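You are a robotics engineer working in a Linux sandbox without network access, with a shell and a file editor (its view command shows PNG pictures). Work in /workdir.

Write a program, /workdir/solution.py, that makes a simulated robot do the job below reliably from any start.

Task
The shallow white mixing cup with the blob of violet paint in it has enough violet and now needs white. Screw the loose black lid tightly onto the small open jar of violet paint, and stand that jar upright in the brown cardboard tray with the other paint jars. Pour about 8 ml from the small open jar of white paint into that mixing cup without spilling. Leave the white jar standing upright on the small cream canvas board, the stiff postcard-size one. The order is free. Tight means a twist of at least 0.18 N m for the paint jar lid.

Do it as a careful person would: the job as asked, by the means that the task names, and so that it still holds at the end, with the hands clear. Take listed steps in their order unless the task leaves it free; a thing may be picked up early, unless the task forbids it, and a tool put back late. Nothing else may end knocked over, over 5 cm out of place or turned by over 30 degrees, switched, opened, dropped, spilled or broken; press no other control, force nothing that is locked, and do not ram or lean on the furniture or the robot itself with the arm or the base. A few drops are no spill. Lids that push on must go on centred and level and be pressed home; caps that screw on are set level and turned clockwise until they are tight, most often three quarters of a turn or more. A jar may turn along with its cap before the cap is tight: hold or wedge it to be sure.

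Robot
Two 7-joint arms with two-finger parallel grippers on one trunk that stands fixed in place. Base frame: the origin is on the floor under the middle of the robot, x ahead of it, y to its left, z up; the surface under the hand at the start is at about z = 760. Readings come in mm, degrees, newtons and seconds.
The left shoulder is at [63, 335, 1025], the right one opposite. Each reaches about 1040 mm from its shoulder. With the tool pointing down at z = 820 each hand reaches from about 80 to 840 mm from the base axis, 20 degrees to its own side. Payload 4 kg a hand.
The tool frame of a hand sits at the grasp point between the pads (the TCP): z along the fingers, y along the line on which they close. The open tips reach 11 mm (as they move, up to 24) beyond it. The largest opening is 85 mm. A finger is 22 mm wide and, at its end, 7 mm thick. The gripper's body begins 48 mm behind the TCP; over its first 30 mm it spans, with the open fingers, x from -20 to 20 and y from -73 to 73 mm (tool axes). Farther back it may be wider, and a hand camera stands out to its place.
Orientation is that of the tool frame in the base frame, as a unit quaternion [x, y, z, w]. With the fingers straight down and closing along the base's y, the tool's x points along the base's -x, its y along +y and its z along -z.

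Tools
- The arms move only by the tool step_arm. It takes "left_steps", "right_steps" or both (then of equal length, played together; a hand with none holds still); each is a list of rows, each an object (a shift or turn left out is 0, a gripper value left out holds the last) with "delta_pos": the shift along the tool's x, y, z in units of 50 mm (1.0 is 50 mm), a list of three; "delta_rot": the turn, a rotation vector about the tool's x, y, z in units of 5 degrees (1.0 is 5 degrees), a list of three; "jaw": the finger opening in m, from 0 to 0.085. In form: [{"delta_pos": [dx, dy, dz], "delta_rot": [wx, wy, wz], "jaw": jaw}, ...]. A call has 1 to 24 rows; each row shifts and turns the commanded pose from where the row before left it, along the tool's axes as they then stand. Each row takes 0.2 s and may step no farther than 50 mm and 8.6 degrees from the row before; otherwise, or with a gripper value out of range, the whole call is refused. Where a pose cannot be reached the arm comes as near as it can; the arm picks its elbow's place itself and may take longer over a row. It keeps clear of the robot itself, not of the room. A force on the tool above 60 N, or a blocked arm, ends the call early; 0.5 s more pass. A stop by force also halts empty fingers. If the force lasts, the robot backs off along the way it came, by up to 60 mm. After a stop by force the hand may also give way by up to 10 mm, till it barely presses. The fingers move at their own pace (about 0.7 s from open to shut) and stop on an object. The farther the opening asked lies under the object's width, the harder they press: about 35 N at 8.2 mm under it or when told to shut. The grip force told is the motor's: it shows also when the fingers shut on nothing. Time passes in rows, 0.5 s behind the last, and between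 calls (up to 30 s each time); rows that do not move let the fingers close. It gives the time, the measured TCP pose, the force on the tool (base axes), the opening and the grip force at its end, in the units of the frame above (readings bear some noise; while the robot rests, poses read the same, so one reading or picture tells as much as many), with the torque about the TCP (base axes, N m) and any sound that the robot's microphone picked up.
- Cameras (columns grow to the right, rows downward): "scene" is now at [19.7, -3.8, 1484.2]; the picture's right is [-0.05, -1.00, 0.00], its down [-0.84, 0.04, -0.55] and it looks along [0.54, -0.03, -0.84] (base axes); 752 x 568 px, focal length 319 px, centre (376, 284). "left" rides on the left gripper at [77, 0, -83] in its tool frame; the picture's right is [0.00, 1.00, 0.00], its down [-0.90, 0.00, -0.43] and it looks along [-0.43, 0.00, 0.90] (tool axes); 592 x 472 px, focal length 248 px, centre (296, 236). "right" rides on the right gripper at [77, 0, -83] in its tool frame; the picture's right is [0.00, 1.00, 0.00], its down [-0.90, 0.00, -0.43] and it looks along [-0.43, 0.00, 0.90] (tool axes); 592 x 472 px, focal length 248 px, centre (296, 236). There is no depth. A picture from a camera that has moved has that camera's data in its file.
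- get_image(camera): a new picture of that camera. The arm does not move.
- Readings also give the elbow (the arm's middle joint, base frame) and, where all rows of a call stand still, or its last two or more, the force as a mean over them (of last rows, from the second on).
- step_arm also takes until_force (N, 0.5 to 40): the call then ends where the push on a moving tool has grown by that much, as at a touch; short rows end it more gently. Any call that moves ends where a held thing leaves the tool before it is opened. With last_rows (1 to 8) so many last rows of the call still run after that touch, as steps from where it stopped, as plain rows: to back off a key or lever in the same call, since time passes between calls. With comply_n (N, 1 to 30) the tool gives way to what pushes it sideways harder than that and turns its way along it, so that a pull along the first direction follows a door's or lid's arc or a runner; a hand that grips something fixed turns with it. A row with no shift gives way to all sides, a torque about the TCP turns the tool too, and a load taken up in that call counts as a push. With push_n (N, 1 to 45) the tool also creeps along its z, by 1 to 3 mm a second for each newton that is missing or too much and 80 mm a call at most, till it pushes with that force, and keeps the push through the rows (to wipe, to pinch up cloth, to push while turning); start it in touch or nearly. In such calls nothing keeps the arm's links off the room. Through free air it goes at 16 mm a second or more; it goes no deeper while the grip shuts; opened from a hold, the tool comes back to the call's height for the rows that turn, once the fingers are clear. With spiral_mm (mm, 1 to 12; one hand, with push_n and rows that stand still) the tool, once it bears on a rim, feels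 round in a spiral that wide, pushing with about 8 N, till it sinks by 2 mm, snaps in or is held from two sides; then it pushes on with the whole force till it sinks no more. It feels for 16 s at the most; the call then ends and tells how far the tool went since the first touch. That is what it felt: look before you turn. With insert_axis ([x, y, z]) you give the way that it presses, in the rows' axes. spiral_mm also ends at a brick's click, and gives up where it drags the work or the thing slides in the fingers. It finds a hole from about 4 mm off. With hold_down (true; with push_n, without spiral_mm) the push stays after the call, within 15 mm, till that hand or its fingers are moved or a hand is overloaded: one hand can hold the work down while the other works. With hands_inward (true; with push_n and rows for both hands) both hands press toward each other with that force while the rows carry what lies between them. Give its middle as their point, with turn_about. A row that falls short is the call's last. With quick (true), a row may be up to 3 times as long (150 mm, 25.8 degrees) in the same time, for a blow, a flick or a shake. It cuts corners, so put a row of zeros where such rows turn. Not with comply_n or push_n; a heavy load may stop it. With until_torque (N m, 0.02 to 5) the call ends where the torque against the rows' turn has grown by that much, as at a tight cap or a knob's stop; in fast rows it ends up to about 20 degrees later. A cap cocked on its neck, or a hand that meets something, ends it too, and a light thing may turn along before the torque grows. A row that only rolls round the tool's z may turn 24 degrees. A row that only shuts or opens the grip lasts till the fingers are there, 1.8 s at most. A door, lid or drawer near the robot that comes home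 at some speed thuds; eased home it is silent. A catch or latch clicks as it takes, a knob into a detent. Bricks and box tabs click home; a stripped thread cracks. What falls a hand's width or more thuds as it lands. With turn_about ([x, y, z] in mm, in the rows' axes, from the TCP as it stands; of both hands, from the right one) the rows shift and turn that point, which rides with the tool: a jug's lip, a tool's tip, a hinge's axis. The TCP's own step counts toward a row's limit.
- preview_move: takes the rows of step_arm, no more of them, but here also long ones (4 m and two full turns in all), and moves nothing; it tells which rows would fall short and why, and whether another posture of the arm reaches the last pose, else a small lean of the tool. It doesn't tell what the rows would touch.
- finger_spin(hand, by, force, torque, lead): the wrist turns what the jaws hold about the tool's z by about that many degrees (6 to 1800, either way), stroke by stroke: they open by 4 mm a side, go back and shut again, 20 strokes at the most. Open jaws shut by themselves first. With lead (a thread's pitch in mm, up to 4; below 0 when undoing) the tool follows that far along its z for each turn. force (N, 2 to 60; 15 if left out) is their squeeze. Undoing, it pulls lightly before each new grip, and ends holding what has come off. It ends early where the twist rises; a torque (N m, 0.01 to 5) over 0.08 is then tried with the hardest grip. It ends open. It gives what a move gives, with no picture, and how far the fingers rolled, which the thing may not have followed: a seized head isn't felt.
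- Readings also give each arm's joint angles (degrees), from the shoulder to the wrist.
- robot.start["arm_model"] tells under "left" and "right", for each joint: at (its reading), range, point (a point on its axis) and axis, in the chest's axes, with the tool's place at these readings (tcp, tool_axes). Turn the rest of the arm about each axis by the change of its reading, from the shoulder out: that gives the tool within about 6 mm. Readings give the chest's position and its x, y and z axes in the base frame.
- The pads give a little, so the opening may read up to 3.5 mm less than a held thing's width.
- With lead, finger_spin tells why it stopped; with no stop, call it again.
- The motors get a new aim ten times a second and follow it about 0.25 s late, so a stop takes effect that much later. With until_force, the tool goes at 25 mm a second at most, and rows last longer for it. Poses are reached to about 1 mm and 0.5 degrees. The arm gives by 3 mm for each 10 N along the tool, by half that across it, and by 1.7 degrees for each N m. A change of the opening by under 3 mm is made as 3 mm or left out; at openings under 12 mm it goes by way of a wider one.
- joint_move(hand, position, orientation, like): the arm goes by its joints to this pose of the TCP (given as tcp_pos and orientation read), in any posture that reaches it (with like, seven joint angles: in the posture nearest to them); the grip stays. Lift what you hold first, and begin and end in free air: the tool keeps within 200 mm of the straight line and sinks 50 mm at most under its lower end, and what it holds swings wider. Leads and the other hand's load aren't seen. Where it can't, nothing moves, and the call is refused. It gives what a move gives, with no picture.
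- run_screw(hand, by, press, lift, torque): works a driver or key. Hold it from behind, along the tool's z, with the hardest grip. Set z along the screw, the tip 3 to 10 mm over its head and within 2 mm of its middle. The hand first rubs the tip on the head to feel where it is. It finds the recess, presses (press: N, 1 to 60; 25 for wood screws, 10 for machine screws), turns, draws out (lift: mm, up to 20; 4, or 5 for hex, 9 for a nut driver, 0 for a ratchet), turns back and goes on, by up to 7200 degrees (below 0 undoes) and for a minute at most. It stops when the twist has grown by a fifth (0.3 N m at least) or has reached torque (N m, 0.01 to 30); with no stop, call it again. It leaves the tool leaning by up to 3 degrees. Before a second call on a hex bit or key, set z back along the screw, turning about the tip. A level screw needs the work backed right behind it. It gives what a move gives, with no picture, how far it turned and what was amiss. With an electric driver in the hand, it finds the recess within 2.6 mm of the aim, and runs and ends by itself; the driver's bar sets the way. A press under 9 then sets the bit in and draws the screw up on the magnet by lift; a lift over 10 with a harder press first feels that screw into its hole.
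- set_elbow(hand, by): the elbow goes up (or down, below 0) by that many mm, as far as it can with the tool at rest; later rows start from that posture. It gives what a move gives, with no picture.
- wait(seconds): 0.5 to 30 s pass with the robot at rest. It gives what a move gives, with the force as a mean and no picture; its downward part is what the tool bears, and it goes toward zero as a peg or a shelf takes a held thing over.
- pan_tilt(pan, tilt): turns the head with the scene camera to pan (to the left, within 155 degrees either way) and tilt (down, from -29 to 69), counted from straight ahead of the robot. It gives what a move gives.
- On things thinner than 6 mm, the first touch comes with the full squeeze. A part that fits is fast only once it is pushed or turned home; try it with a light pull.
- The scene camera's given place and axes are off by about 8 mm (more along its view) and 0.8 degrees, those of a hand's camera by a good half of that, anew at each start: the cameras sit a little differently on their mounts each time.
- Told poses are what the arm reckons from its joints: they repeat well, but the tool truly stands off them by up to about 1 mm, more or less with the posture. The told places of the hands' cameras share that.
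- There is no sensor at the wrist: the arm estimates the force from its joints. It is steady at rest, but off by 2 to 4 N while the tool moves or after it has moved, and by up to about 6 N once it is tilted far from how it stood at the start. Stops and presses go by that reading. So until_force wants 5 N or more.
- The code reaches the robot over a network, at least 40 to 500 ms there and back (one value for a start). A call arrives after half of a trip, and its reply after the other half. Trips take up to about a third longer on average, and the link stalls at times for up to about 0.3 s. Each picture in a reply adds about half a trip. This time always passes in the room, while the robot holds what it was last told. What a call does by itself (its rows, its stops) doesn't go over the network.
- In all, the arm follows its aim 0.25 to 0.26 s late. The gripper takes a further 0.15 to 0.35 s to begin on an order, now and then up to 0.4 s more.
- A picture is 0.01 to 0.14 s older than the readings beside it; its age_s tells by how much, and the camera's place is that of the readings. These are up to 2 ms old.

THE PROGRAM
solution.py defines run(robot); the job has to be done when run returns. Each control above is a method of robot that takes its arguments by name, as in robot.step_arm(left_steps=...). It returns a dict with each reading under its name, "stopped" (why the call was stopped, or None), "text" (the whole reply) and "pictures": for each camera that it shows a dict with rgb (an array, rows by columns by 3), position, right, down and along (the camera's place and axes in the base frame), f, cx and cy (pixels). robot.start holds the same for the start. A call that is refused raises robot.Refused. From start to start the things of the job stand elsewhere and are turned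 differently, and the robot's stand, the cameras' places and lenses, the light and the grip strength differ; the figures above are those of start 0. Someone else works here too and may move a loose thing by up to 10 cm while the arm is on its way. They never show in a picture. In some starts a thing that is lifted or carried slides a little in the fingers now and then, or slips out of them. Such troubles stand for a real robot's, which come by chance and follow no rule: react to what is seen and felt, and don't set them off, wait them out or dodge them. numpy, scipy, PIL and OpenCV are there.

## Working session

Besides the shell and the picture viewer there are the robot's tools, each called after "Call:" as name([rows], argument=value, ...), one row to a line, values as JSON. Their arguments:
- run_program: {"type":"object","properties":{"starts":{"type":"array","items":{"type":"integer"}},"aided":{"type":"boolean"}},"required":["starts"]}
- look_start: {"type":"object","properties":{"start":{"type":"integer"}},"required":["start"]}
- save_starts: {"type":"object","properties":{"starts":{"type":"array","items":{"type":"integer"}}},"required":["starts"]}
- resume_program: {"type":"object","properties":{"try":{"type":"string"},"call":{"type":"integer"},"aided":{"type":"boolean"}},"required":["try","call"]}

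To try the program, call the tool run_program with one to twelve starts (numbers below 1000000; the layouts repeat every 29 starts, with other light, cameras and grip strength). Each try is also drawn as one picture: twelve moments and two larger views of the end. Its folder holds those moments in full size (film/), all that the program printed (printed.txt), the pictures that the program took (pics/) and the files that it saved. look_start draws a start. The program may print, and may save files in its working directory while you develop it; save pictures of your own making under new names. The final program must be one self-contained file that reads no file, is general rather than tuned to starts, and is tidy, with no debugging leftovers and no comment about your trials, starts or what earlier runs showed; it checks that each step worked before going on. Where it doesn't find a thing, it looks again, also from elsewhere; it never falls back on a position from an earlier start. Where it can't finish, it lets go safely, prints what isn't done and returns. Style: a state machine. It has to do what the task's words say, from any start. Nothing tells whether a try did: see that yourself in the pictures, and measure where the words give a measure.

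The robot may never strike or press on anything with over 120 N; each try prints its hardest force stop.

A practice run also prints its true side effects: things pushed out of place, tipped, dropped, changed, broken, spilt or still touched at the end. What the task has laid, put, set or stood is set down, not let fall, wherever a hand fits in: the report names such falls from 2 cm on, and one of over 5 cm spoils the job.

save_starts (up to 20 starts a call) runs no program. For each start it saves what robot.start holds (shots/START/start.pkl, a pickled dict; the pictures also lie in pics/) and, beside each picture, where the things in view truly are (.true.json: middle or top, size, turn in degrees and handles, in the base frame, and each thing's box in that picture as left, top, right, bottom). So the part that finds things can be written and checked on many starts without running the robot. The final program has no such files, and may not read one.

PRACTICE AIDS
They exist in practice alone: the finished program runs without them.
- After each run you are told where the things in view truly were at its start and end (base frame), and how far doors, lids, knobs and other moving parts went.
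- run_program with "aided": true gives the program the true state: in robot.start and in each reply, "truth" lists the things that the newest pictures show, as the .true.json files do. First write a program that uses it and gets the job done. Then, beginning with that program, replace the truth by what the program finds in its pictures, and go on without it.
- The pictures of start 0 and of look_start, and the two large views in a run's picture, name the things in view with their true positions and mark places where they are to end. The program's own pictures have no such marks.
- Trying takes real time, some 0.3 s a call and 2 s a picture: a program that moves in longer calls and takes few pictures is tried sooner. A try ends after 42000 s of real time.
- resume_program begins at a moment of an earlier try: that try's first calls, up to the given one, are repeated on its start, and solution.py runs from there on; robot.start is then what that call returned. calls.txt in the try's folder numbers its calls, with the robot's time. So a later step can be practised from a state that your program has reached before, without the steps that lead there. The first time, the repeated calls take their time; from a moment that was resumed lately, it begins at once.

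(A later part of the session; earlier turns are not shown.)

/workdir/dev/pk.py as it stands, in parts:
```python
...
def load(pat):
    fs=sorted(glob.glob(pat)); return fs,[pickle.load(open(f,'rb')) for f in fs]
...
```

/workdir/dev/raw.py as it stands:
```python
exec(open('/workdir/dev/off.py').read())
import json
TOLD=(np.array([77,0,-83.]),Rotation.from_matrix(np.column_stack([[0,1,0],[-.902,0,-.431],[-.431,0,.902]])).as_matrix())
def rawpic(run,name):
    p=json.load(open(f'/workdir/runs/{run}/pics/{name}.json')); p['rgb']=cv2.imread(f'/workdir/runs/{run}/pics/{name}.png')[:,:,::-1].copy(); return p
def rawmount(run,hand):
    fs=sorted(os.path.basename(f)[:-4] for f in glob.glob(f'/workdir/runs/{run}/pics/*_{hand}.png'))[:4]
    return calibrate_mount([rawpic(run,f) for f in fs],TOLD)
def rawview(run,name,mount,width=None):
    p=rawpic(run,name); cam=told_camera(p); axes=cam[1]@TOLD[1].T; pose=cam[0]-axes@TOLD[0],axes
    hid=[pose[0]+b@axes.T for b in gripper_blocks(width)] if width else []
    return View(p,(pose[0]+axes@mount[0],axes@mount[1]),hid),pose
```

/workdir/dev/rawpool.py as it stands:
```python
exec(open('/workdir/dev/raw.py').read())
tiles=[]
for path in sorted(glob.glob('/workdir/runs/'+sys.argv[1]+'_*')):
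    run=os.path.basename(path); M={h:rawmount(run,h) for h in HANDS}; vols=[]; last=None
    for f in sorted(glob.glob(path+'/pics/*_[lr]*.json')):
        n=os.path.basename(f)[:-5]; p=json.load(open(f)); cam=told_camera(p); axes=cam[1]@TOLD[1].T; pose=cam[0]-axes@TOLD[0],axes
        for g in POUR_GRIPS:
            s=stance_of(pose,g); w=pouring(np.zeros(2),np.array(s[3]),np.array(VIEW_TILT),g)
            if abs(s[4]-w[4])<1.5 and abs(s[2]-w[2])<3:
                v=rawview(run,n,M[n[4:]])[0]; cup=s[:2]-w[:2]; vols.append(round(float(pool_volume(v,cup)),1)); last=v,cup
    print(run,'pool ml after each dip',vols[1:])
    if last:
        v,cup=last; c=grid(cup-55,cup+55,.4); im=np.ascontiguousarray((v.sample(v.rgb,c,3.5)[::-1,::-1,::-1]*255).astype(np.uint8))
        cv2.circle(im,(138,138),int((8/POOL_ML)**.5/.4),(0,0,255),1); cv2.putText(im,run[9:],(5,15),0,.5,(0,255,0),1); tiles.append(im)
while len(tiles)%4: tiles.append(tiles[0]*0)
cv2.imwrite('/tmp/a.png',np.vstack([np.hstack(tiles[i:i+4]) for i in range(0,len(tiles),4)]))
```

Call:
run_program(starts=[1036,1037,1038,1039,1040,1041,1042,1043,1044,1045,1046,1047])

```text
start 1036: the program ran to its end; ended at 544 s after 271 calls; force stops 0; side effects: none; picture: runs/024_start1036/film.png
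truly, at the start (base frame, mm): violet paint jar middle [478.0, -183.0, 779.0], turned -2.0 degrees; white paint jar middle [426.0, 104.0, 779.0], turned 162.0 degrees; mixing cup middle [299.0, 31.0, 775.0], turned 121.0 degrees; postcard-size canvas board middle [314.0, -327.0, 762.0], turned -77.0 degrees; spare mixing cup middle [560.0, -355.0, 775.0], turned -50.0 degrees; grass painting middle [561.0, -51.0, 760.0], its own corners [[487.0, 53.0, 760.0], [490.0, -158.0, 760.0], [638.0, -155.0, 760.0], [637.0, 55.0, 760.0]], 100% lying open; water jar middle [720.0, -305.0, 804.0], turned -90.0 degrees; round paintbrush middle [572.0, -450.0, 771.0], turned 0.0 degrees; bottle cap middle [520.0, 150.0, 766.0], turned -90.0 degrees; fine liner brush middle [570.0, -490.0, 770.0], turned 0.0 degrees; brush rest middle [625.0, -470.0, 770.0], turned -90.0 degrees; water bottle cap middle [850.0, -220.0, 867.0], turned -90.0 degrees; paint jar lid middle [730.0, -12.0, 796.0], turned 50.0 degrees; paint jar lid middle [764.0, -54.0, 796.0], turned 46.0 degrees; paint jar lid middle [600.0, 140.0, 765.0], turned -90.0 degrees; black paint jar middle [730.0, -12.0, 781.0], turned 50.0 degrees
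truly, at the end (base frame, mm): violet paint jar middle [837.0, 55.0, 781.0], turned -1.0 degrees; white paint jar middle [311.0, -327.0, 783.0], turned 127.0 degrees; mixing cup middle [299.0, 31.0, 775.0], turned 121.0 degrees; postcard-size canvas board middle [314.0, -327.0, 762.0], turned -77.0 degrees; wide flat paintbrush middle [360.0, -526.0, 764.0], turned -90.0 degrees; sponge middle [530.0, -610.0, 776.0]; fine liner brush middle [570.0, -490.0, 770.0], turned 0.0 degrees; round paintbrush middle [572.0, -450.0, 771.0], turned 0.0 degrees; spare mixing cup middle [560.0, -355.0, 775.0], turned -50.0 degrees; blank drawing sheet middle [545.0, 335.0, 760.0], its own corners [[464.0, 434.0, 760.0], [479.0, 225.0, 760.0], [626.0, 235.0, 760.0], [612.0, 445.0, 760.0]], 100% lying open; brush rest middle [625.0, -470.0, 770.0], turned -90.0 degrees; pen cap middle [625.0, 543.0, 766.0], turned 5.0 degrees; sketch pen middle [620.0, 596.0, 765.0], turned 5.0 degrees; desk fan vanes middle [793.0, 487.0, 1025.0], turned to 0.0 degrees (shut 0.0, open 180.0)
truly, parts that move: desk fan vanes turns from 0 (shut) to 180 (open) degrees: 0 at the start, 0 to 0 on the way, 0 at the end
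Setback: the capped violet jar has slid in the left hand.
The job is done.

start 1037: the program ran to its end; ended at 576 s after 304 calls; force stops 0; side effects: none; picture: runs/024_start1037/film.png
truly, at the start (base frame, mm): violet paint jar middle [645.0, 69.0, 779.0], turned 21.0 degrees; paint tray top [925.0, -2.0, 761.0], turned -160.0 degrees; white paint jar middle [434.0, 188.0, 779.0], turned 65.0 degrees; mixing cup middle [504.0, -34.0, 775.0], turned 19.0 degrees; postcard-size canvas board middle [737.0, -220.0, 762.0], turned 171.0 degrees; bottle cap middle [670.0, 150.0, 766.0], turned -90.0 degrees
truly, at the end (base frame, mm): violet paint jar middle [894.0, -33.0, 781.0], turned 10.0 degrees; paint tray top [925.0, -2.0, 761.0], turned -160.0 degrees; white paint jar middle [736.0, -219.0, 783.0], turned 85.0 degrees; mixing cup middle [504.0, -34.0, 775.0], turned 19.0 degrees; postcard-size canvas board middle [737.0, -220.0, 762.0], turned 171.0 degrees; wide flat paintbrush middle [510.0, -526.0, 764.0], turned -90.0 degrees; sponge middle [680.0, -610.0, 776.0]; spare paint drawer middle [554.0, -430.0, 656.0], slid to 0.0 (shut 0.0, open 320.0); fine liner brush middle [721.0, -490.0, 770.0], turned 0.0 degrees; round paintbrush middle [722.0, -450.0, 771.0], turned 0.0 degrees; spare mixing cup middle [710.0, -355.0, 775.0], turned -50.0 degrees; pen drawer middle [554.0, 330.0, 656.0], slid to 0.0 (shut 0.0, open 320.0); blank drawing sheet middle [695.0, 335.0, 760.0], its own corners [[614.0, 435.0, 760.0], [629.0, 225.0, 760.0], [776.0, 235.0, 760.0], [761.0, 445.0, 760.0]], 100% lying open
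truly, parts that move: spare paint drawer slides from 0 (shut) to 320 (open) mm: 0 at the start, 0 to 0 on the way, 0 at the end; pen drawer slides from 0 (shut) to 320 (open) mm: 0 at the start, 0 to 0 on the way, 0 at the end
Setback: the lid slipped out of the left hand.
The job is done.

start 1038: the program ran to its end; ended at 557 s after 297 calls; force stops 0; side effects: none; picture: runs/024_start1038/film.png
truly, at the start (base frame, mm): violet paint jar middle [725.0, -63.0, 779.0], turned -94.0 degrees; paint tray top [850.0, 64.0, 761.0], turned -89.0 degrees; white paint jar middle [394.0, -20.0, 779.0], turned 57.0 degrees; mixing cup middle [366.0, 111.0, 775.0], turned 108.0 degrees; postcard-size canvas board middle [350.0, -288.0, 762.0], turned -170.0 degrees; bottle cap middle [570.0, 200.0, 766.0], turned -90.0 degrees; paint jar lid middle [650.0, 190.0, 765.0], turned -90.0 degrees; spare mixing cup middle [610.0, -305.0, 775.0], turned -50.0 degrees; grass painting middle [611.0, -1.0, 760.0], its own corners [[537.0, 103.0, 760.0], [540.0, -108.0, 760.0], [688.0, -105.0, 760.0], [687.0, 105.0, 760.0]], 100% lying open; blank drawing sheet middle [595.0, 385.0, 760.0], its own corners [[514.0, 484.0, 760.0], [529.0, 275.0, 760.0], [676.0, 285.0, 760.0], [662.0, 495.0, 760.0]], 100% lying open; round paintbrush middle [622.0, -400.0, 771.0], turned 0.0 degrees; water jar middle [770.0, -255.0, 804.0], turned -90.0 degrees; wide flat paintbrush middle [410.0, -476.0, 764.0], turned -90.0 degrees
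truly, at the end (base frame, mm): paint tray top [850.0, 64.0, 761.0], turned -89.0 degrees; white paint jar middle [352.0, -290.0, 783.0], turned 76.0 degrees; mixing cup middle [366.0, 111.0, 775.0], turned 108.0 degrees; postcard-size canvas board middle [350.0, -288.0, 762.0], turned -170.0 degrees; wide flat paintbrush middle [410.0, -476.0, 764.0], turned -90.0 degrees; sponge middle [580.0, -560.0, 776.0]; fine liner brush middle [620.0, -440.0, 770.0], turned 0.0 degrees; blank drawing sheet middle [595.0, 385.0, 760.0], its own corners [[514.0, 484.0, 760.0], [529.0, 275.0, 760.0], [676.0, 285.0, 760.0], [662.0, 495.0, 760.0]], 100% lying open; round paintbrush middle [622.0, -400.0, 771.0], turned 0.0 degrees; spare mixing cup middle [610.0, -305.0, 775.0], turned -50.0 degrees; pen drawer middle [454.0, 380.0, 656.0], slid to 0.0 (shut 0.0, open 320.0); spare paint drawer middle [453.0, -380.0, 656.0], slid to 0.0 (shut 0.0, open 320.0); brush rest middle [675.0, -420.0, 770.0], turned -90.0 degrees; pen cap middle [675.0, 593.0, 766.0], turned 5.0 degrees; sketch pen middle [670.0, 646.0, 765.0], turned 5.0 degrees; bottle cap middle [570.0, 200.0, 766.0], turned -90.0 degrees
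truly, parts that move: spare paint drawer slides from 0 (shut) to 320 (open) mm: 0 at the start, 0 to 0 on the way, 0 at the end; pen drawer slides from 0 (shut) to 320 (open) mm: 0 at the start, 0 to 0 on the way, 0 at the end
Setback: the violet jar has slid in the right hand.
The job is done.

start 1039: the program ran to its end; ended at 490 s after 241 calls; force stops 0; side effects: none; picture: runs/024_start1039/film.png
truly, at the start (base frame, mm): violet paint jar middle [522.0, -82.0, 779.0], turned -93.0 degrees; paint tray top [874.0, 13.0, 761.0], turned -122.0 degrees; white paint jar middle [265.0, 83.0, 779.0], turned 47.0 degrees; mixing cup middle [405.0, 24.0, 775.0], turned -90.0 degrees; postcard-size canvas board middle [361.0, -125.0, 762.0], turned 95.0 degrees; bottle cap middle [570.0, 200.0, 766.0], turned -90.0 degrees; paint jar lid middle [650.0, 190.0, 765.0], turned -90.0 degrees; grass painting middle [611.0, 0.0, 760.0], its own corners [[537.0, 103.0, 760.0], [540.0, -108.0, 760.0], [688.0, -104.0, 760.0], [687.0, 105.0, 760.0]], 100% lying open; spare mixing cup middle [610.0, -305.0, 775.0], turned -50.0 degrees; blank drawing sheet middle [595.0, 385.0, 760.0], its own corners [[514.0, 485.0, 760.0], [529.0, 275.0, 760.0], [676.0, 285.0, 760.0], [661.0, 495.0, 760.0]], 100% lying open
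truly, at the end (base frame, mm): violet paint jar middle [855.0, -50.0, 781.0], turned -116.0 degrees; paint tray top [874.0, 13.0, 761.0], turned -122.0 degrees; white paint jar middle [363.0, -125.0, 783.0], turned 47.0 degrees; mixing cup middle [405.0, 24.0, 775.0], turned -90.0 degrees; postcard-size canvas board middle [361.0, -125.0, 762.0], turned 95.0 degrees; wide flat paintbrush middle [410.0, -476.0, 764.0], turned -90.0 degrees; sponge middle [580.0, -560.0, 776.0]; fine liner brush middle [621.0, -440.0, 770.0], turned 0.0 degrees; blank drawing sheet middle [595.0, 385.0, 760.0], its own corners [[514.0, 485.0, 760.0], [529.0, 275.0, 760.0], [676.0, 285.0, 760.0], [661.0, 495.0, 760.0]], 100% lying open; round paintbrush middle [622.0, -400.0, 771.0], turned 0.0 degrees; spare mixing cup middle [610.0, -305.0, 775.0], turned -50.0 degrees; spare paint drawer middle [454.0, -380.0, 656.0], slid to 0.0 (shut 0.0, open 320.0); pen drawer middle [454.0, 380.0, 656.0], slid to 0.0 (shut 0.0, open 320.0); brush rest middle [675.0, -420.0, 770.0], turned -90.0 degrees; pen cap middle [675.0, 593.0, 766.0], turned 5.0 degrees; sketch pen middle [670.0, 646.0, 765.0], turned 5.0 degrees
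truly, parts that move: spare paint drawer slides from 0 (shut) to 320 (open) mm: 0 at the start, 0 to 0 on the way, 0 at the end; pen drawer slides from 0 (shut) to 320 (open) mm: 0 at the start, 0 to 0 on the way, 0 at the end
Setback: joint_move was refused: it found no way there; nothing moved.
The job is done.

start 1040: the program ran to its end; ended at 539 s after 267 calls; force stops 0; side effects: none; picture: runs/024_start1040/film.png
truly, at the start (base frame, mm): violet paint jar middle [801.0, -174.0, 779.0], turned 153.0 degrees; paint tray top [871.0, 0.0, 761.0], turned 44.0 degrees; white paint jar middle [465.0, 172.0, 779.0], turned 58.0 degrees; mixing cup middle [304.0, 51.0, 775.0], turned -85.0 degrees; postcard-size canvas board middle [393.0, -134.0, 762.0], turned 19.0 degrees; bottle cap middle [570.0, 150.0, 766.0], turned -90.0 degrees; blank drawing sheet middle [595.0, 335.0, 760.0], its own corners [[514.0, 435.0, 760.0], [529.0, 225.0, 760.0], [676.0, 235.0, 760.0], [661.0, 445.0, 760.0]], 100% lying open; paint jar lid middle [650.0, 140.0, 765.0], turned -90.0 degrees; pen drawer middle [454.0, 330.0, 656.0], slid to 0.0 (shut 0.0, open 320.0); grass painting middle [611.0, -50.0, 760.0], its own corners [[537.0, 53.0, 760.0], [540.0, -158.0, 760.0], [688.0, -154.0, 760.0], [687.0, 55.0, 760.0]], 100% lying open; spare mixing cup middle [610.0, -355.0, 775.0], turned -50.0 degrees; wide bottle cap middle [828.0, 218.0, 768.0], turned -50.0 degrees; bottle cap middle [828.0, 265.0, 768.0], turned -90.0 degrees; small bottle cap middle [828.0, 171.0, 769.0], turned -10.0 degrees; desk fan vanes middle [843.0, 488.0, 1025.0], turned to 0.0 degrees (shut 0.0, open 180.0); cap tub middle [850.0, 220.0, 775.0], turned -90.0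 degrees
truly, at the end (base frame, mm): violet paint jar middle [896.0, 44.0, 781.0], turned -149.0 degrees; white paint jar middle [395.0, -135.0, 783.0], turned 37.0 degrees; mixing cup middle [304.0, 51.0, 775.0], turned -85.0 degrees; postcard-size canvas board middle [393.0, -134.0, 762.0], turned 19.0 degrees; wide flat paintbrush middle [410.0, -526.0, 764.0], turned -90.0 degrees; sponge middle [580.0, -610.0, 776.0]; fine liner brush middle [621.0, -490.0, 770.0], turned 0.0 degrees; round paintbrush middle [622.0, -450.0, 771.0], turned 0.0 degrees; spare mixing cup middle [610.0, -355.0, 775.0], turned -50.0 degrees; blank drawing sheet middle [595.0, 335.0, 760.0], its own corners [[514.0, 435.0, 760.0], [529.0, 225.0, 760.0], [676.0, 235.0, 760.0], [661.0, 445.0, 760.0]], 100% lying open; spare paint drawer middle [454.0, -430.0, 656.0], slid to 0.0 (shut 0.0, open 320.0); brush rest middle [675.0, -470.0, 770.0], turned -90.0 degrees; pen cap middle [675.0, 543.0, 766.0], turned 5.0 degrees; sketch pen middle [670.0, 596.0, 765.0], turned 5.0 degrees; pen drawer middle [454.0, 330.0, 656.0], slid to 0.0 (shut 0.0, open 320.0)
truly, parts that move: pen drawer slides from 0 (shut) to 320 (open) mm: 0 at the start, 0 to 0 on the way, 0 at the end; desk fan vanes turns from 0 (shut) to 180 (open) degrees: 0 at the start, 0 to 0 on the way, 0 at the end; spare paint drawer slides from 0 (shut) to 320 (open) mm: 0 at the start, 0 to 0 on the way, 0 at the end
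The job is done.

start 1041: the program ran to its end; ended at 450 s after 212 calls; force stops 0; side effects: none; picture: runs/024_start1041/film.png
truly, at the start (base frame, mm): violet paint jar middle [682.0, 157.0, 779.0], turned 35.0 degrees; paint tray top [842.0, 79.0, 761.0], turned -76.0 degrees; white paint jar middle [453.0, 71.0, 779.0], turned -48.0 degrees; mixing cup middle [386.0, 248.0, 775.0], turned -174.0 degrees; postcard-size canvas board middle [232.0, -215.0, 762.0], turned 82.0 degrees; blank drawing sheet middle [545.0, 435.0, 760.0], its own corners [[464.0, 534.0, 760.0], [479.0, 325.0, 760.0], [626.0, 335.0, 760.0], [612.0, 545.0, 760.0]], 100% lying open; spare mixing cup middle [560.0, -255.0, 775.0], turned -50.0 degrees; bottle cap middle [520.0, 250.0, 766.0], turned -90.0 degrees; paint jar lid middle [600.0, 240.0, 765.0], turned -90.0 degrees; water jar middle [720.0, -205.0, 804.0], turned -90.0 degrees; round paintbrush middle [572.0, -350.0, 771.0], turned 0.0 degrees; desk fan vanes middle [793.0, 587.0, 1025.0], turned to 0.0 degrees (shut 0.0, open 180.0); grass painting middle [561.0, 49.0, 760.0], its own corners [[487.0, 153.0, 760.0], [490.0, -58.0, 760.0], [638.0, -55.0, 760.0], [637.0, 155.0, 760.0]], 100% lying open; bottle cap middle [778.0, 365.0, 768.0], turned -90.0 degrees; fine liner brush middle [570.0, -390.0, 770.0], turned 0.0 degrees; brush rest middle [625.0, -370.0, 770.0], turned -90.0 degrees
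truly, at the end (base frame, mm): violet paint jar middle [859.0, 68.0, 781.0], turned 22.0 degrees; paint tray top [842.0, 79.0, 761.0], turned -76.0 degrees; white paint jar middle [228.0, -214.0, 783.0], turned -68.0 degrees; mixing cup middle [386.0, 248.0, 775.0], turned -174.0 degrees; postcard-size canvas board middle [232.0, -215.0, 762.0], turned 82.0 degrees; wide flat paintbrush middle [360.0, -426.0, 764.0], turned -90.0 degrees; sponge middle [530.0, -510.0, 776.0]; blank drawing sheet middle [545.0, 435.0, 760.0], its own corners [[464.0, 534.0, 760.0], [479.0, 325.0, 760.0], [626.0, 335.0, 760.0], [612.0, 545.0, 760.0]], 100% lying open; fine liner brush middle [570.0, -390.0, 770.0], turned 0.0 degrees; round paintbrush middle [572.0, -350.0, 771.0], turned 0.0 degrees; brush rest middle [625.0, -370.0, 770.0], turned -90.0 degrees; pen cap middle [625.0, 643.0, 766.0], turned 5.0 degrees; bottle cap middle [520.0, 250.0, 766.0], turned -90.0 degrees; spare mixing cup middle [560.0, -255.0, 775.0], turned -50.0 degrees; sketch pen middle [620.0, 696.0, 765.0], turned 5.0 degrees; desk fan vanes middle [793.0, 587.0, 1025.0], turned to 0.0 degrees (shut 0.0, open 180.0)
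truly, parts that move: desk fan vanes turns from 0 (shut) to 180 (open) degrees: 0 at the start, 0 to 0 on the way, 0 at the end
The job is done.

start 1042: the program ran to its end; ended at 532 s after 267 calls; force stops 0; side effects: none; picture: runs/024_start1042/film.png
truly, at the start (base frame, mm): violet paint jar middle [685.0, -53.0, 779.0], turned 178.0 degrees; paint tray top [804.0, 95.0, 761.0], turned 167.0 degrees; white paint jar middle [533.0, 244.0, 779.0], turned 80.0 degrees; mixing cup middle [318.0, -63.0, 775.0], turned 7.0 degrees; postcard-size canvas board middle [351.0, -224.0, 762.0], turned -52.0 degrees; bottle cap middle [520.0, 200.0, 766.0], turned -90.0 degrees; paint jar lid middle [600.0, 190.0, 765.0], turned -90.0 degrees; spare mixing cup middle [560.0, -305.0, 775.0], turned -50.0 degrees; grass painting middle [561.0, -1.0, 760.0], its own corners [[487.0, 103.0, 760.0], [490.0, -108.0, 760.0], [638.0, -105.0, 760.0], [637.0, 105.0, 760.0]], 100% lying open; blank drawing sheet middle [545.0, 385.0, 760.0], its own corners [[464.0, 484.0, 760.0], [479.0, 275.0, 760.0], [626.0, 285.0, 760.0], [612.0, 495.0, 760.0]], 100% lying open; water jar middle [720.0, -255.0, 804.0], turned -90.0 degrees; round paintbrush middle [572.0, -400.0, 771.0], turned 0.0 degrees; paint jar lid middle [737.0, 138.0, 796.0], turned 162.0 degrees; fine liner brush middle [570.0, -440.0, 770.0], turned 0.0 degrees; blue paint jar middle [737.0, 138.0, 781.0], turned 162.0 degrees; brush rest middle [625.0, -420.0, 770.0], turned -90.0 degrees
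truly, at the end (base frame, mm): violet paint jar middle [752.0, 90.0, 781.0], turned 103.0 degrees; white paint jar middle [353.0, -226.0, 783.0], turned 124.0 degrees; mixing cup middle [318.0, -63.0, 775.0], turned 7.0 degrees; postcard-size canvas board middle [351.0, -224.0, 762.0], turned -52.0 degrees; wide flat paintbrush middle [360.0, -476.0, 764.0], turned -90.0 degrees; sponge middle [530.0, -560.0, 776.0]; fine liner brush middle [570.0, -440.0, 770.0], turned 0.0 degrees; blank drawing sheet middle [545.0, 385.0, 760.0], its own corners [[464.0, 484.0, 760.0], [479.0, 275.0, 760.0], [626.0, 285.0, 760.0], [612.0, 495.0, 760.0]], 100% lying open; round paintbrush middle [572.0, -400.0, 771.0], turned 0.0 degrees; brush rest middle [625.0, -420.0, 770.0], turned -90.0 degrees; spare mixing cup middle [560.0, -305.0, 775.0], turned -50.0 degrees; pen cap middle [625.0, 593.0, 766.0], turned 5.0 degrees; sketch pen middle [620.0, 646.0, 765.0], turned 5.0 degrees; desk fan vanes middle [793.0, 537.0, 1025.0], turned to 0.0 degrees (shut 0.0, open 180.0); bottle cap middle [520.0, 200.0, 766.0], turned -90.0 degrees
truly, parts that move: desk fan vanes turns from 0 (shut) to 180 (open) degrees: 0 at the start, 0 to 0 on the way, 0 at the end
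The job is done.

start 1043: the program ran to its end; ended at 458 s after 228 calls; force stops 0; side effects: none; picture: runs/024_start1043/film.png
truly, at the start (base frame, mm): violet paint jar middle [554.0, -61.0, 779.0], turned 43.0 degrees; paint tray top [831.0, 34.0, 761.0], turned 113.0 degrees; white paint jar middle [508.0, 282.0, 779.0], turned 96.0 degrees; mixing cup middle [336.0, 128.0, 775.0], turned 128.0 degrees; postcard-size canvas board middle [308.0, -294.0, 762.0], turned -89.0 degrees; bottle cap middle [570.0, 250.0, 766.0], turned -90.0 degrees; paint jar lid middle [650.0, 240.0, 765.0], turned -90.0 degrees; blank drawing sheet middle [595.0, 435.0, 760.0], its own corners [[514.0, 534.0, 760.0], [529.0, 325.0, 760.0], [676.0, 335.0, 760.0], [662.0, 545.0, 760.0]], 100% lying open; spare mixing cup middle [610.0, -255.0, 775.0], turned -50.0 degrees; grass painting middle [611.0, 49.0, 760.0], its own corners [[537.0, 153.0, 760.0], [540.0, -58.0, 760.0], [688.0, -55.0, 760.0], [687.0, 155.0, 760.0]], 100% lying open; round paintbrush middle [622.0, -350.0, 771.0], turned 0.0 degrees; water jar middle [770.0, -205.0, 804.0], turned -90.0 degrees; pen drawer middle [454.0, 430.0, 656.0], slid to 0.0 (shut 0.0, open 320.0); fine liner brush middle [620.0, -390.0, 770.0], turned 0.0 degrees; wide flat paintbrush middle [410.0, -426.0, 764.0], turned -90.0 degrees
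truly, at the end (base frame, mm): violet paint jar middle [795.0, 81.0, 781.0], turned 36.0 degrees; paint tray top [831.0, 34.0, 761.0], turned 113.0 degrees; white paint jar middle [308.0, -294.0, 783.0], turned 68.0 degrees; mixing cup middle [336.0, 128.0, 775.0], turned 128.0 degrees; postcard-size canvas board middle [308.0, -294.0, 762.0], turned -89.0 degrees; wide flat paintbrush middle [410.0, -426.0, 764.0], turned -90.0 degrees; sponge middle [580.0, -510.0, 776.0]; blank drawing sheet middle [595.0, 435.0, 760.0], its own corners [[514.0, 534.0, 760.0], [529.0, 325.0, 760.0], [676.0, 335.0, 760.0], [662.0, 545.0, 760.0]], 100% lying open; fine liner brush middle [620.0, -390.0, 770.0], turned 0.0 degrees; round paintbrush middle [622.0, -350.0, 771.0], turned 0.0 degrees; pen drawer middle [454.0, 430.0, 656.0], slid to 0.0 (shut 0.0, open 320.0); bottle cap middle [570.0, 250.0, 766.0], turned -90.0 degrees; brush rest middle [675.0, -370.0, 770.0], turned -90.0 degrees; spare paint drawer middle [453.0, -330.0, 656.0], slid to 0.0 (shut 0.0, open 320.0); pen cap middle [675.0, 643.0, 766.0], turned 5.0 degrees; spare mixing cup middle [610.0, -255.0, 775.0], turned -50.0 degrees
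truly, parts that move: pen drawer slides from 0 (shut) to 320 (open) mm: 0 at the start, 0 to 0 on the way, 0 at the end; spare paint drawer slides from 0 (shut) to 320 (open) mm: 0 at the start, 0 to 0 on the way, 0 at the end
The job is done.

start 1044: the program ran to its end; ended at 528 s after 251 calls; force stops 0; side effects: none; picture: runs/024_start1044/film.png
truly, at the start (base frame, mm): violet paint jar middle [644.0, -135.0, 779.0], turned 71.0 degrees; paint tray top [829.0, 162.0, 761.0], turned -7.0 degrees; white paint jar middle [263.0, 264.0, 779.0], turned 4.0 degrees; mixing cup middle [269.0, 165.0, 775.0], turned 144.0 degrees; postcard-size canvas board middle [264.0, -59.0, 762.0], turned -98.0 degrees; blank drawing sheet middle [545.0, 435.0, 760.0], its own corners [[464.0, 534.0, 760.0], [479.0, 325.0, 760.0], [626.0, 335.0, 760.0], [612.0, 545.0, 760.0]], 100% lying open; bottle cap middle [520.0, 250.0, 766.0], turned -90.0 degrees; sponge middle [530.0, -510.0, 776.0]; paint jar lid middle [600.0, 240.0, 765.0], turned -90.0 degrees; wide flat paintbrush middle [360.0, -426.0, 764.0], turned -90.0 degrees; desk fan vanes middle [793.0, 587.0, 1025.0], turned to 0.0 degrees (shut 0.0, open 180.0); fine liner brush middle [570.0, -390.0, 770.0], turned 0.0 degrees; bottle cap middle [778.0, 365.0, 768.0], turned -90.0 degrees; wide bottle cap middle [778.0, 318.0, 768.0], turned -50.0 degrees; round paintbrush middle [572.0, -350.0, 771.0], turned 0.0 degrees; pen cap middle [625.0, 643.0, 766.0], turned 5.0 degrees
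truly, at the end (base frame, mm): violet paint jar middle [870.0, 175.0, 781.0], turned 71.0 degrees; paint tray top [829.0, 162.0, 761.0], turned -7.0 degrees; white paint jar middle [267.0, -57.0, 783.0], turned 15.0 degrees; mixing cup middle [269.0, 165.0, 775.0], turned 144.0 degrees; postcard-size canvas board middle [264.0, -59.0, 762.0], turned -98.0 degrees; wide flat paintbrush middle [360.0, -426.0, 764.0], turned -90.0 degrees; sponge middle [530.0, -510.0, 776.0]; blank drawing sheet middle [545.0, 435.0, 760.0], its own corners [[464.0, 534.0, 760.0], [479.0, 325.0, 760.0], [626.0, 335.0, 760.0], [612.0, 545.0, 760.0]], 100% lying open; fine liner brush middle [570.0, -390.0, 770.0], turned 0.0 degrees; round paintbrush middle [572.0, -350.0, 771.0], turned 0.0 degrees; brush rest middle [625.0, -370.0, 770.0], turned -90.0 degrees; pen cap middle [625.0, 643.0, 766.0], turned 5.0 degrees; bottle cap middle [520.0, 250.0, 766.0], turned -90.0 degrees; spare mixing cup middle [560.0, -255.0, 775.0], turned -50.0 degrees; sketch pen middle [620.0, 696.0, 765.0], turned 5.0 degrees; desk fan vanes middle [793.0, 587.0, 1025.0], turned to 0.0 degrees (shut 0.0, open 180.0)
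truly, parts that move: desk fan vanes turns from 0 (shut) to 180 (open) degrees: 0 at the start, 0 to 0 on the way, 0 at the end
The job is done.

start 1045: the program ran to its end; ended at 421 s after 216 calls; force stops 0; side effects: none; picture: runs/024_start1045/film.png
truly, at the start (base frame, mm): violet paint jar middle [654.0, 82.0, 779.0], turned 160.0 degrees; white paint jar middle [476.0, -131.0, 779.0], turned 73.0 degrees; mixing cup middle [482.0, 20.0, 775.0], turned 18.0 degrees; postcard-size canvas board middle [311.0, 11.0, 762.0], turned 138.0 degrees; bottle cap middle [570.0, 200.0, 766.0], turned -90.0 degrees; paint jar lid middle [650.0, 190.0, 765.0], turned -90.0 degrees; blank drawing sheet middle [595.0, 385.0, 760.0], its own corners [[514.0, 484.0, 760.0], [529.0, 275.0, 760.0], [676.0, 285.0, 760.0], [662.0, 495.0, 760.0]], 100% lying open; spare mixing cup middle [610.0, -305.0, 775.0], turned -50.0 degrees; grass painting middle [611.0, -1.0, 760.0], its own corners [[537.0, 103.0, 760.0], [540.0, -108.0, 760.0], [688.0, -105.0, 760.0], [687.0, 105.0, 760.0]], 100% lying open; paint jar lid middle [738.0, 57.0, 796.0], turned -25.0 degrees; paint jar lid middle [768.0, 102.0, 796.0], turned -21.0 degrees; green paint jar middle [738.0, 57.0, 781.0], turned -25.0 degrees; black paint jar middle [768.0, 102.0, 781.0], turned -21.0 degrees; pen drawer middle [454.0, 380.0, 656.0], slid to 0.0 (shut 0.0, open 320.0); round paintbrush middle [622.0, -400.0, 771.0], turned 0.0 degrees; paint jar lid middle [780.0, 30.0, 796.0], turned -47.0 degrees
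truly, at the end (base frame, mm): violet paint jar middle [881.0, 18.0, 781.0], turned 144.0 degrees; paint tray top [816.0, 39.0, 761.0], turned -33.0 degrees; white paint jar middle [313.0, 9.0, 783.0], turned 104.0 degrees; mixing cup middle [482.0, 20.0, 775.0], turned 18.0 degrees; postcard-size canvas board middle [311.0, 11.0, 762.0], turned 138.0 degrees; wide flat paintbrush middle [410.0, -476.0, 764.0], turned -90.0 degrees; sponge middle [580.0, -560.0, 776.0]; fine liner brush middle [620.0, -440.0, 770.0], turned 0.0 degrees; blank drawing sheet middle [595.0, 385.0, 760.0], its own corners [[514.0, 484.0, 760.0], [529.0, 275.0, 760.0], [676.0, 285.0, 760.0], [662.0, 495.0, 760.0]], 100% lying open; round paintbrush middle [622.0, -400.0, 771.0], turned 0.0 degrees; spare mixing cup middle [610.0, -305.0, 775.0], turned -50.0 degrees; spare paint drawer middle [453.0, -380.0, 656.0], slid to 0.0 (shut 0.0, open 320.0); pen drawer middle [454.0, 380.0, 656.0], slid to 0.0 (shut 0.0, open 320.0); brush rest middle [675.0, -420.0, 770.0], turned -90.0 degrees; sketch pen middle [670.0, 646.0, 765.0], turned 5.0 degrees; bottle cap middle [570.0, 200.0, 766.0], turned -90.0 degrees
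truly, parts that move: pen drawer slides from 0 (shut) to 320 (open) mm: 0 at the start, 0 to 0 on the way, 0 at the end; spare paint drawer slides from 0 (shut) to 320 (open) mm: 0 at the start, 0 to 0 on the way, 0 at the end
The job is done.

start 1046: the program ran to its end; ended at 705 s after 308 calls; force stops 0; side effects: none; picture: runs/024_start1046/film.png
truly, at the start (base frame, mm): violet paint jar middle [453.0, 170.0, 779.0], turned 96.0 degrees; paint tray top [847.0, -37.0, 761.0], turned -7.0 degrees; white paint jar middle [222.0, 227.0, 779.0], turned 114.0 degrees; mixing cup middle [351.0, -42.0, 775.0], turned 77.0 degrees; postcard-size canvas board middle [263.0, -174.0, 762.0], turned -18.0 degrees; grass painting middle [561.0, -1.0, 760.0], its own corners [[487.0, 103.0, 760.0], [490.0, -108.0, 760.0], [638.0, -105.0, 760.0], [637.0, 105.0, 760.0]], 100% lying open; spare mixing cup middle [560.0, -305.0, 775.0], turned -50.0 degrees; bottle cap middle [520.0, 200.0, 766.0], turned -90.0 degrees; blank drawing sheet middle [545.0, 385.0, 760.0], its own corners [[464.0, 484.0, 760.0], [479.0, 275.0, 760.0], [626.0, 285.0, 760.0], [612.0, 495.0, 760.0]], 100% lying open; paint jar lid middle [600.0, 190.0, 765.0], turned -90.0 degrees; water jar middle [720.0, -255.0, 804.0], turned -90.0 degrees; round paintbrush middle [572.0, -400.0, 771.0], turned 0.0 degrees; desk fan vanes middle [793.0, 537.0, 1025.0], turned to 0.0 degrees (shut 0.0, open 180.0); paint jar lid middle [769.0, -56.0, 796.0], turned 1.0 degrees; fine liner brush middle [570.0, -440.0, 770.0], turned 0.0 degrees; green paint jar middle [769.0, -55.0, 781.0], turned 1.0 degrees
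truly, at the end (base frame, mm): violet paint jar middle [913.0, -28.0, 781.0], turned 129.0 degrees; paint tray top [847.0, -37.0, 761.0], turned -7.0 degrees; white paint jar middle [268.0, -174.0, 783.0], turned 97.0 degrees; mixing cup middle [351.0, -42.0, 775.0], turned 77.0 degrees; postcard-size canvas board middle [263.0, -174.0, 762.0], turned -18.0 degrees; wide flat paintbrush middle [360.0, -476.0, 764.0], turned -90.0 degrees; sponge middle [530.0, -560.0, 776.0]; fine liner brush middle [570.0, -440.0, 770.0], turned 0.0 degrees; blank drawing sheet middle [545.0, 385.0, 760.0], its own corners [[464.0, 484.0, 760.0], [479.0, 275.0, 760.0], [626.0, 285.0, 760.0], [612.0, 495.0, 760.0]], 100% lying open; round paintbrush middle [572.0, -400.0, 771.0], turned 0.0 degrees; brush rest middle [625.0, -420.0, 770.0], turned -90.0 degrees; spare mixing cup middle [560.0, -305.0, 775.0], turned -50.0 degrees; pen cap middle [625.0, 593.0, 766.0], turned 5.0 degrees; sketch pen middle [620.0, 646.0, 765.0], turned 5.0 degrees; desk fan vanes middle [793.0, 537.0, 1025.0], turned to 0.0 degrees (shut 0.0, open 180.0); bottle cap middle [520.0, 200.0, 766.0], turned -90.0 degrees
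truly, parts that move: desk fan vanes turns from 0 (shut) to 180 (open) degrees: 0 at the start, 0 to 0 on the way, 0 at the end
Setback: the white jar slipped out of the right hand.
Setback: the white jar slipped out of the right hand.
The job is done.

start 1047: the program ran to its end; ended at 435 s after 216 calls; force stops 0; side effects: none; picture: runs/024_start1047/film.png
truly, at the start (base frame, mm): violet paint jar middle [545.0, -82.0, 779.0], turned -94.0 degrees; paint tray top [848.0, 46.0, 761.0], turned -76.0 degrees; white paint jar middle [252.0, 295.0, 779.0], turned -12.0 degrees; mixing cup middle [286.0, -118.0, 775.0], turned -105.0 degrees; postcard-size canvas board middle [389.0, 85.0, 762.0], turned -110.0 degrees; bottle cap middle [570.0, 250.0, 766.0], turned -90.0 degrees; paint jar lid middle [650.0, 240.0, 765.0], turned -90.0 degrees; blank drawing sheet middle [595.0, 435.0, 760.0], its own corners [[514.0, 534.0, 760.0], [529.0, 325.0, 760.0], [676.0, 335.0, 760.0], [662.0, 545.0, 760.0]], 100% lying open; grass painting middle [611.0, 49.0, 760.0], its own corners [[537.0, 153.0, 760.0], [540.0, -58.0, 760.0], [688.0, -55.0, 760.0], [687.0, 155.0, 760.0]], 100% lying open; spare mixing cup middle [610.0, -255.0, 775.0], turned -50.0 degrees; pen drawer middle [454.0, 430.0, 656.0], slid to 0.0 (shut 0.0, open 320.0); round paintbrush middle [622.0, -350.0, 771.0], turned 0.0 degrees; paint jar lid middle [803.0, 112.0, 796.0], turned -68.0 degrees; water jar middle [770.0, -205.0, 804.0], turned -90.0 degrees; small bottle cap middle [828.0, 271.0, 769.0], turned -10.0 degrees; wide bottle cap middle [828.0, 318.0, 768.0], turned -50.0 degrees
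truly, at the end (base frame, mm): violet paint jar middle [873.0, 31.0, 781.0], turned -139.0 degrees; paint tray top [848.0, 46.0, 761.0], turned -76.0 degrees; white paint jar middle [390.0, 87.0, 783.0], turned -22.0 degrees; mixing cup middle [286.0, -118.0, 775.0], turned -105.0 degrees; postcard-size canvas board middle [389.0, 85.0, 762.0], turned -110.0 degrees; wide flat paintbrush middle [410.0, -426.0, 764.0], turned -90.0 degrees; sponge middle [580.0, -510.0, 776.0]; blank drawing sheet middle [595.0, 435.0, 760.0], its own corners [[514.0, 534.0, 760.0], [529.0, 325.0, 760.0], [676.0, 335.0, 760.0], [662.0, 545.0, 760.0]], 100% lying open; fine liner brush middle [620.0, -390.0, 770.0], turned 0.0 degrees; pen drawer middle [454.0, 430.0, 656.0], slid to 0.0 (shut 0.0, open 320.0); round paintbrush middle [622.0, -350.0, 771.0], turned 0.0 degrees; bottle cap middle [570.0, 250.0, 766.0], turned -90.0 degrees; brush rest middle [675.0, -370.0, 770.0], turned -90.0 degrees; spare paint drawer middle [453.0, -330.0, 656.0], slid to 0.0 (shut 0.0, open 320.0); pen cap middle [675.0, 643.0, 766.0], turned 5.0 degrees; spare mixing cup middle [610.0, -255.0, 775.0], turned -50.0 degrees
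truly, parts that move: pen drawer slides from 0 (shut) to 320 (open) mm: 0 at the start, 0 to 0 on the way, 0 at the end; spare paint drawer slides from 0 (shut) to 320 (open) mm: 0 at the start, 0 to 0 on the way, 0 at the end
The job is done.
```

```bash
cd /workdir && python3 dev/rawpool.py 024; cp /tmp/a.png /tmp/pool.png; cat > dev/rawtray.py <<'EOF'
"""the picture taken after the stow in each try"""
import sys,glob,json,cv2,numpy as np
ims=[]
for r in sorted(r for p in sys.argv[1:] for r in glob.glob('/workdir/runs/'+p)):
    fs=sorted(glob.glob(r+'/pics/*_[lr]*.json')); ds=[json.load(open(f)) for f in fs]
    k=[i for i in range(1,len(ds)) if 1000<ds[i]['position'][2]<1100 and ds[i-1]['position'][2]<1030 and ds[i-1]['position'][0]>650 and np.hypot(*np.subtract(ds[i]['position'][:2],ds[i-1]['position'][:2]))<90 and fs[i][-7:]==fs[i-1][-7:]]
    im=cv2.imread(fs[k[-1]][:-4]+'png')[100:400,146:446] if k else np.zeros((300,300,3),np.uint8)
    im=np.ascontiguousarray(im); cv2.putText(im,r[-4:],(5,15),0,.5,(0,255,0),1); ims.append(im)
while len(ims)%4: ims.append(ims[0]*0)
cv2.imwrite('/tmp/a.png',np.vstack([np.hstack(ims[i:i+4]) for i in range(0,len(ims),4)]))
EOF
python3 dev/rawtray.py '024_*'
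```

```text
024_start1036 pool ml after each dip [3.3, 5.9, 7.3, 9.0]
024_start1037 pool ml after each dip [3.4, 8.0, 10.4, 11.1]
024_start1038 pool ml after each dip [3.0, 5.1, 6.9, 9.0]
024_start1039 pool ml after each dip [3.3, 5.6, 7.0, 8.0]
024_start1040 pool ml after each dip [3.1, 6.2, 8.4, 8.2]
024_start1041 pool ml after each dip [3.6, 6.2, 8.0, 8.7]
024_start1042 pool ml after each dip [3.8, 6.7, 8.8, 10.2]
024_start1043 pool ml after each dip [3.4, 5.4, 8.7, 8.5]
024_start1044 pool ml after each dip [3.9, 6.6, 9.3, 8.7]
024_start1045 pool ml after each dip [3.5, 6.4, 6.9, 8.8]
024_start1046 pool ml after each dip [2.9, 5.0, 6.2, 8.2, 9.5]
024_start1047 pool ml after each dip [3.4, 5.8, 7.4, 8.8]
```

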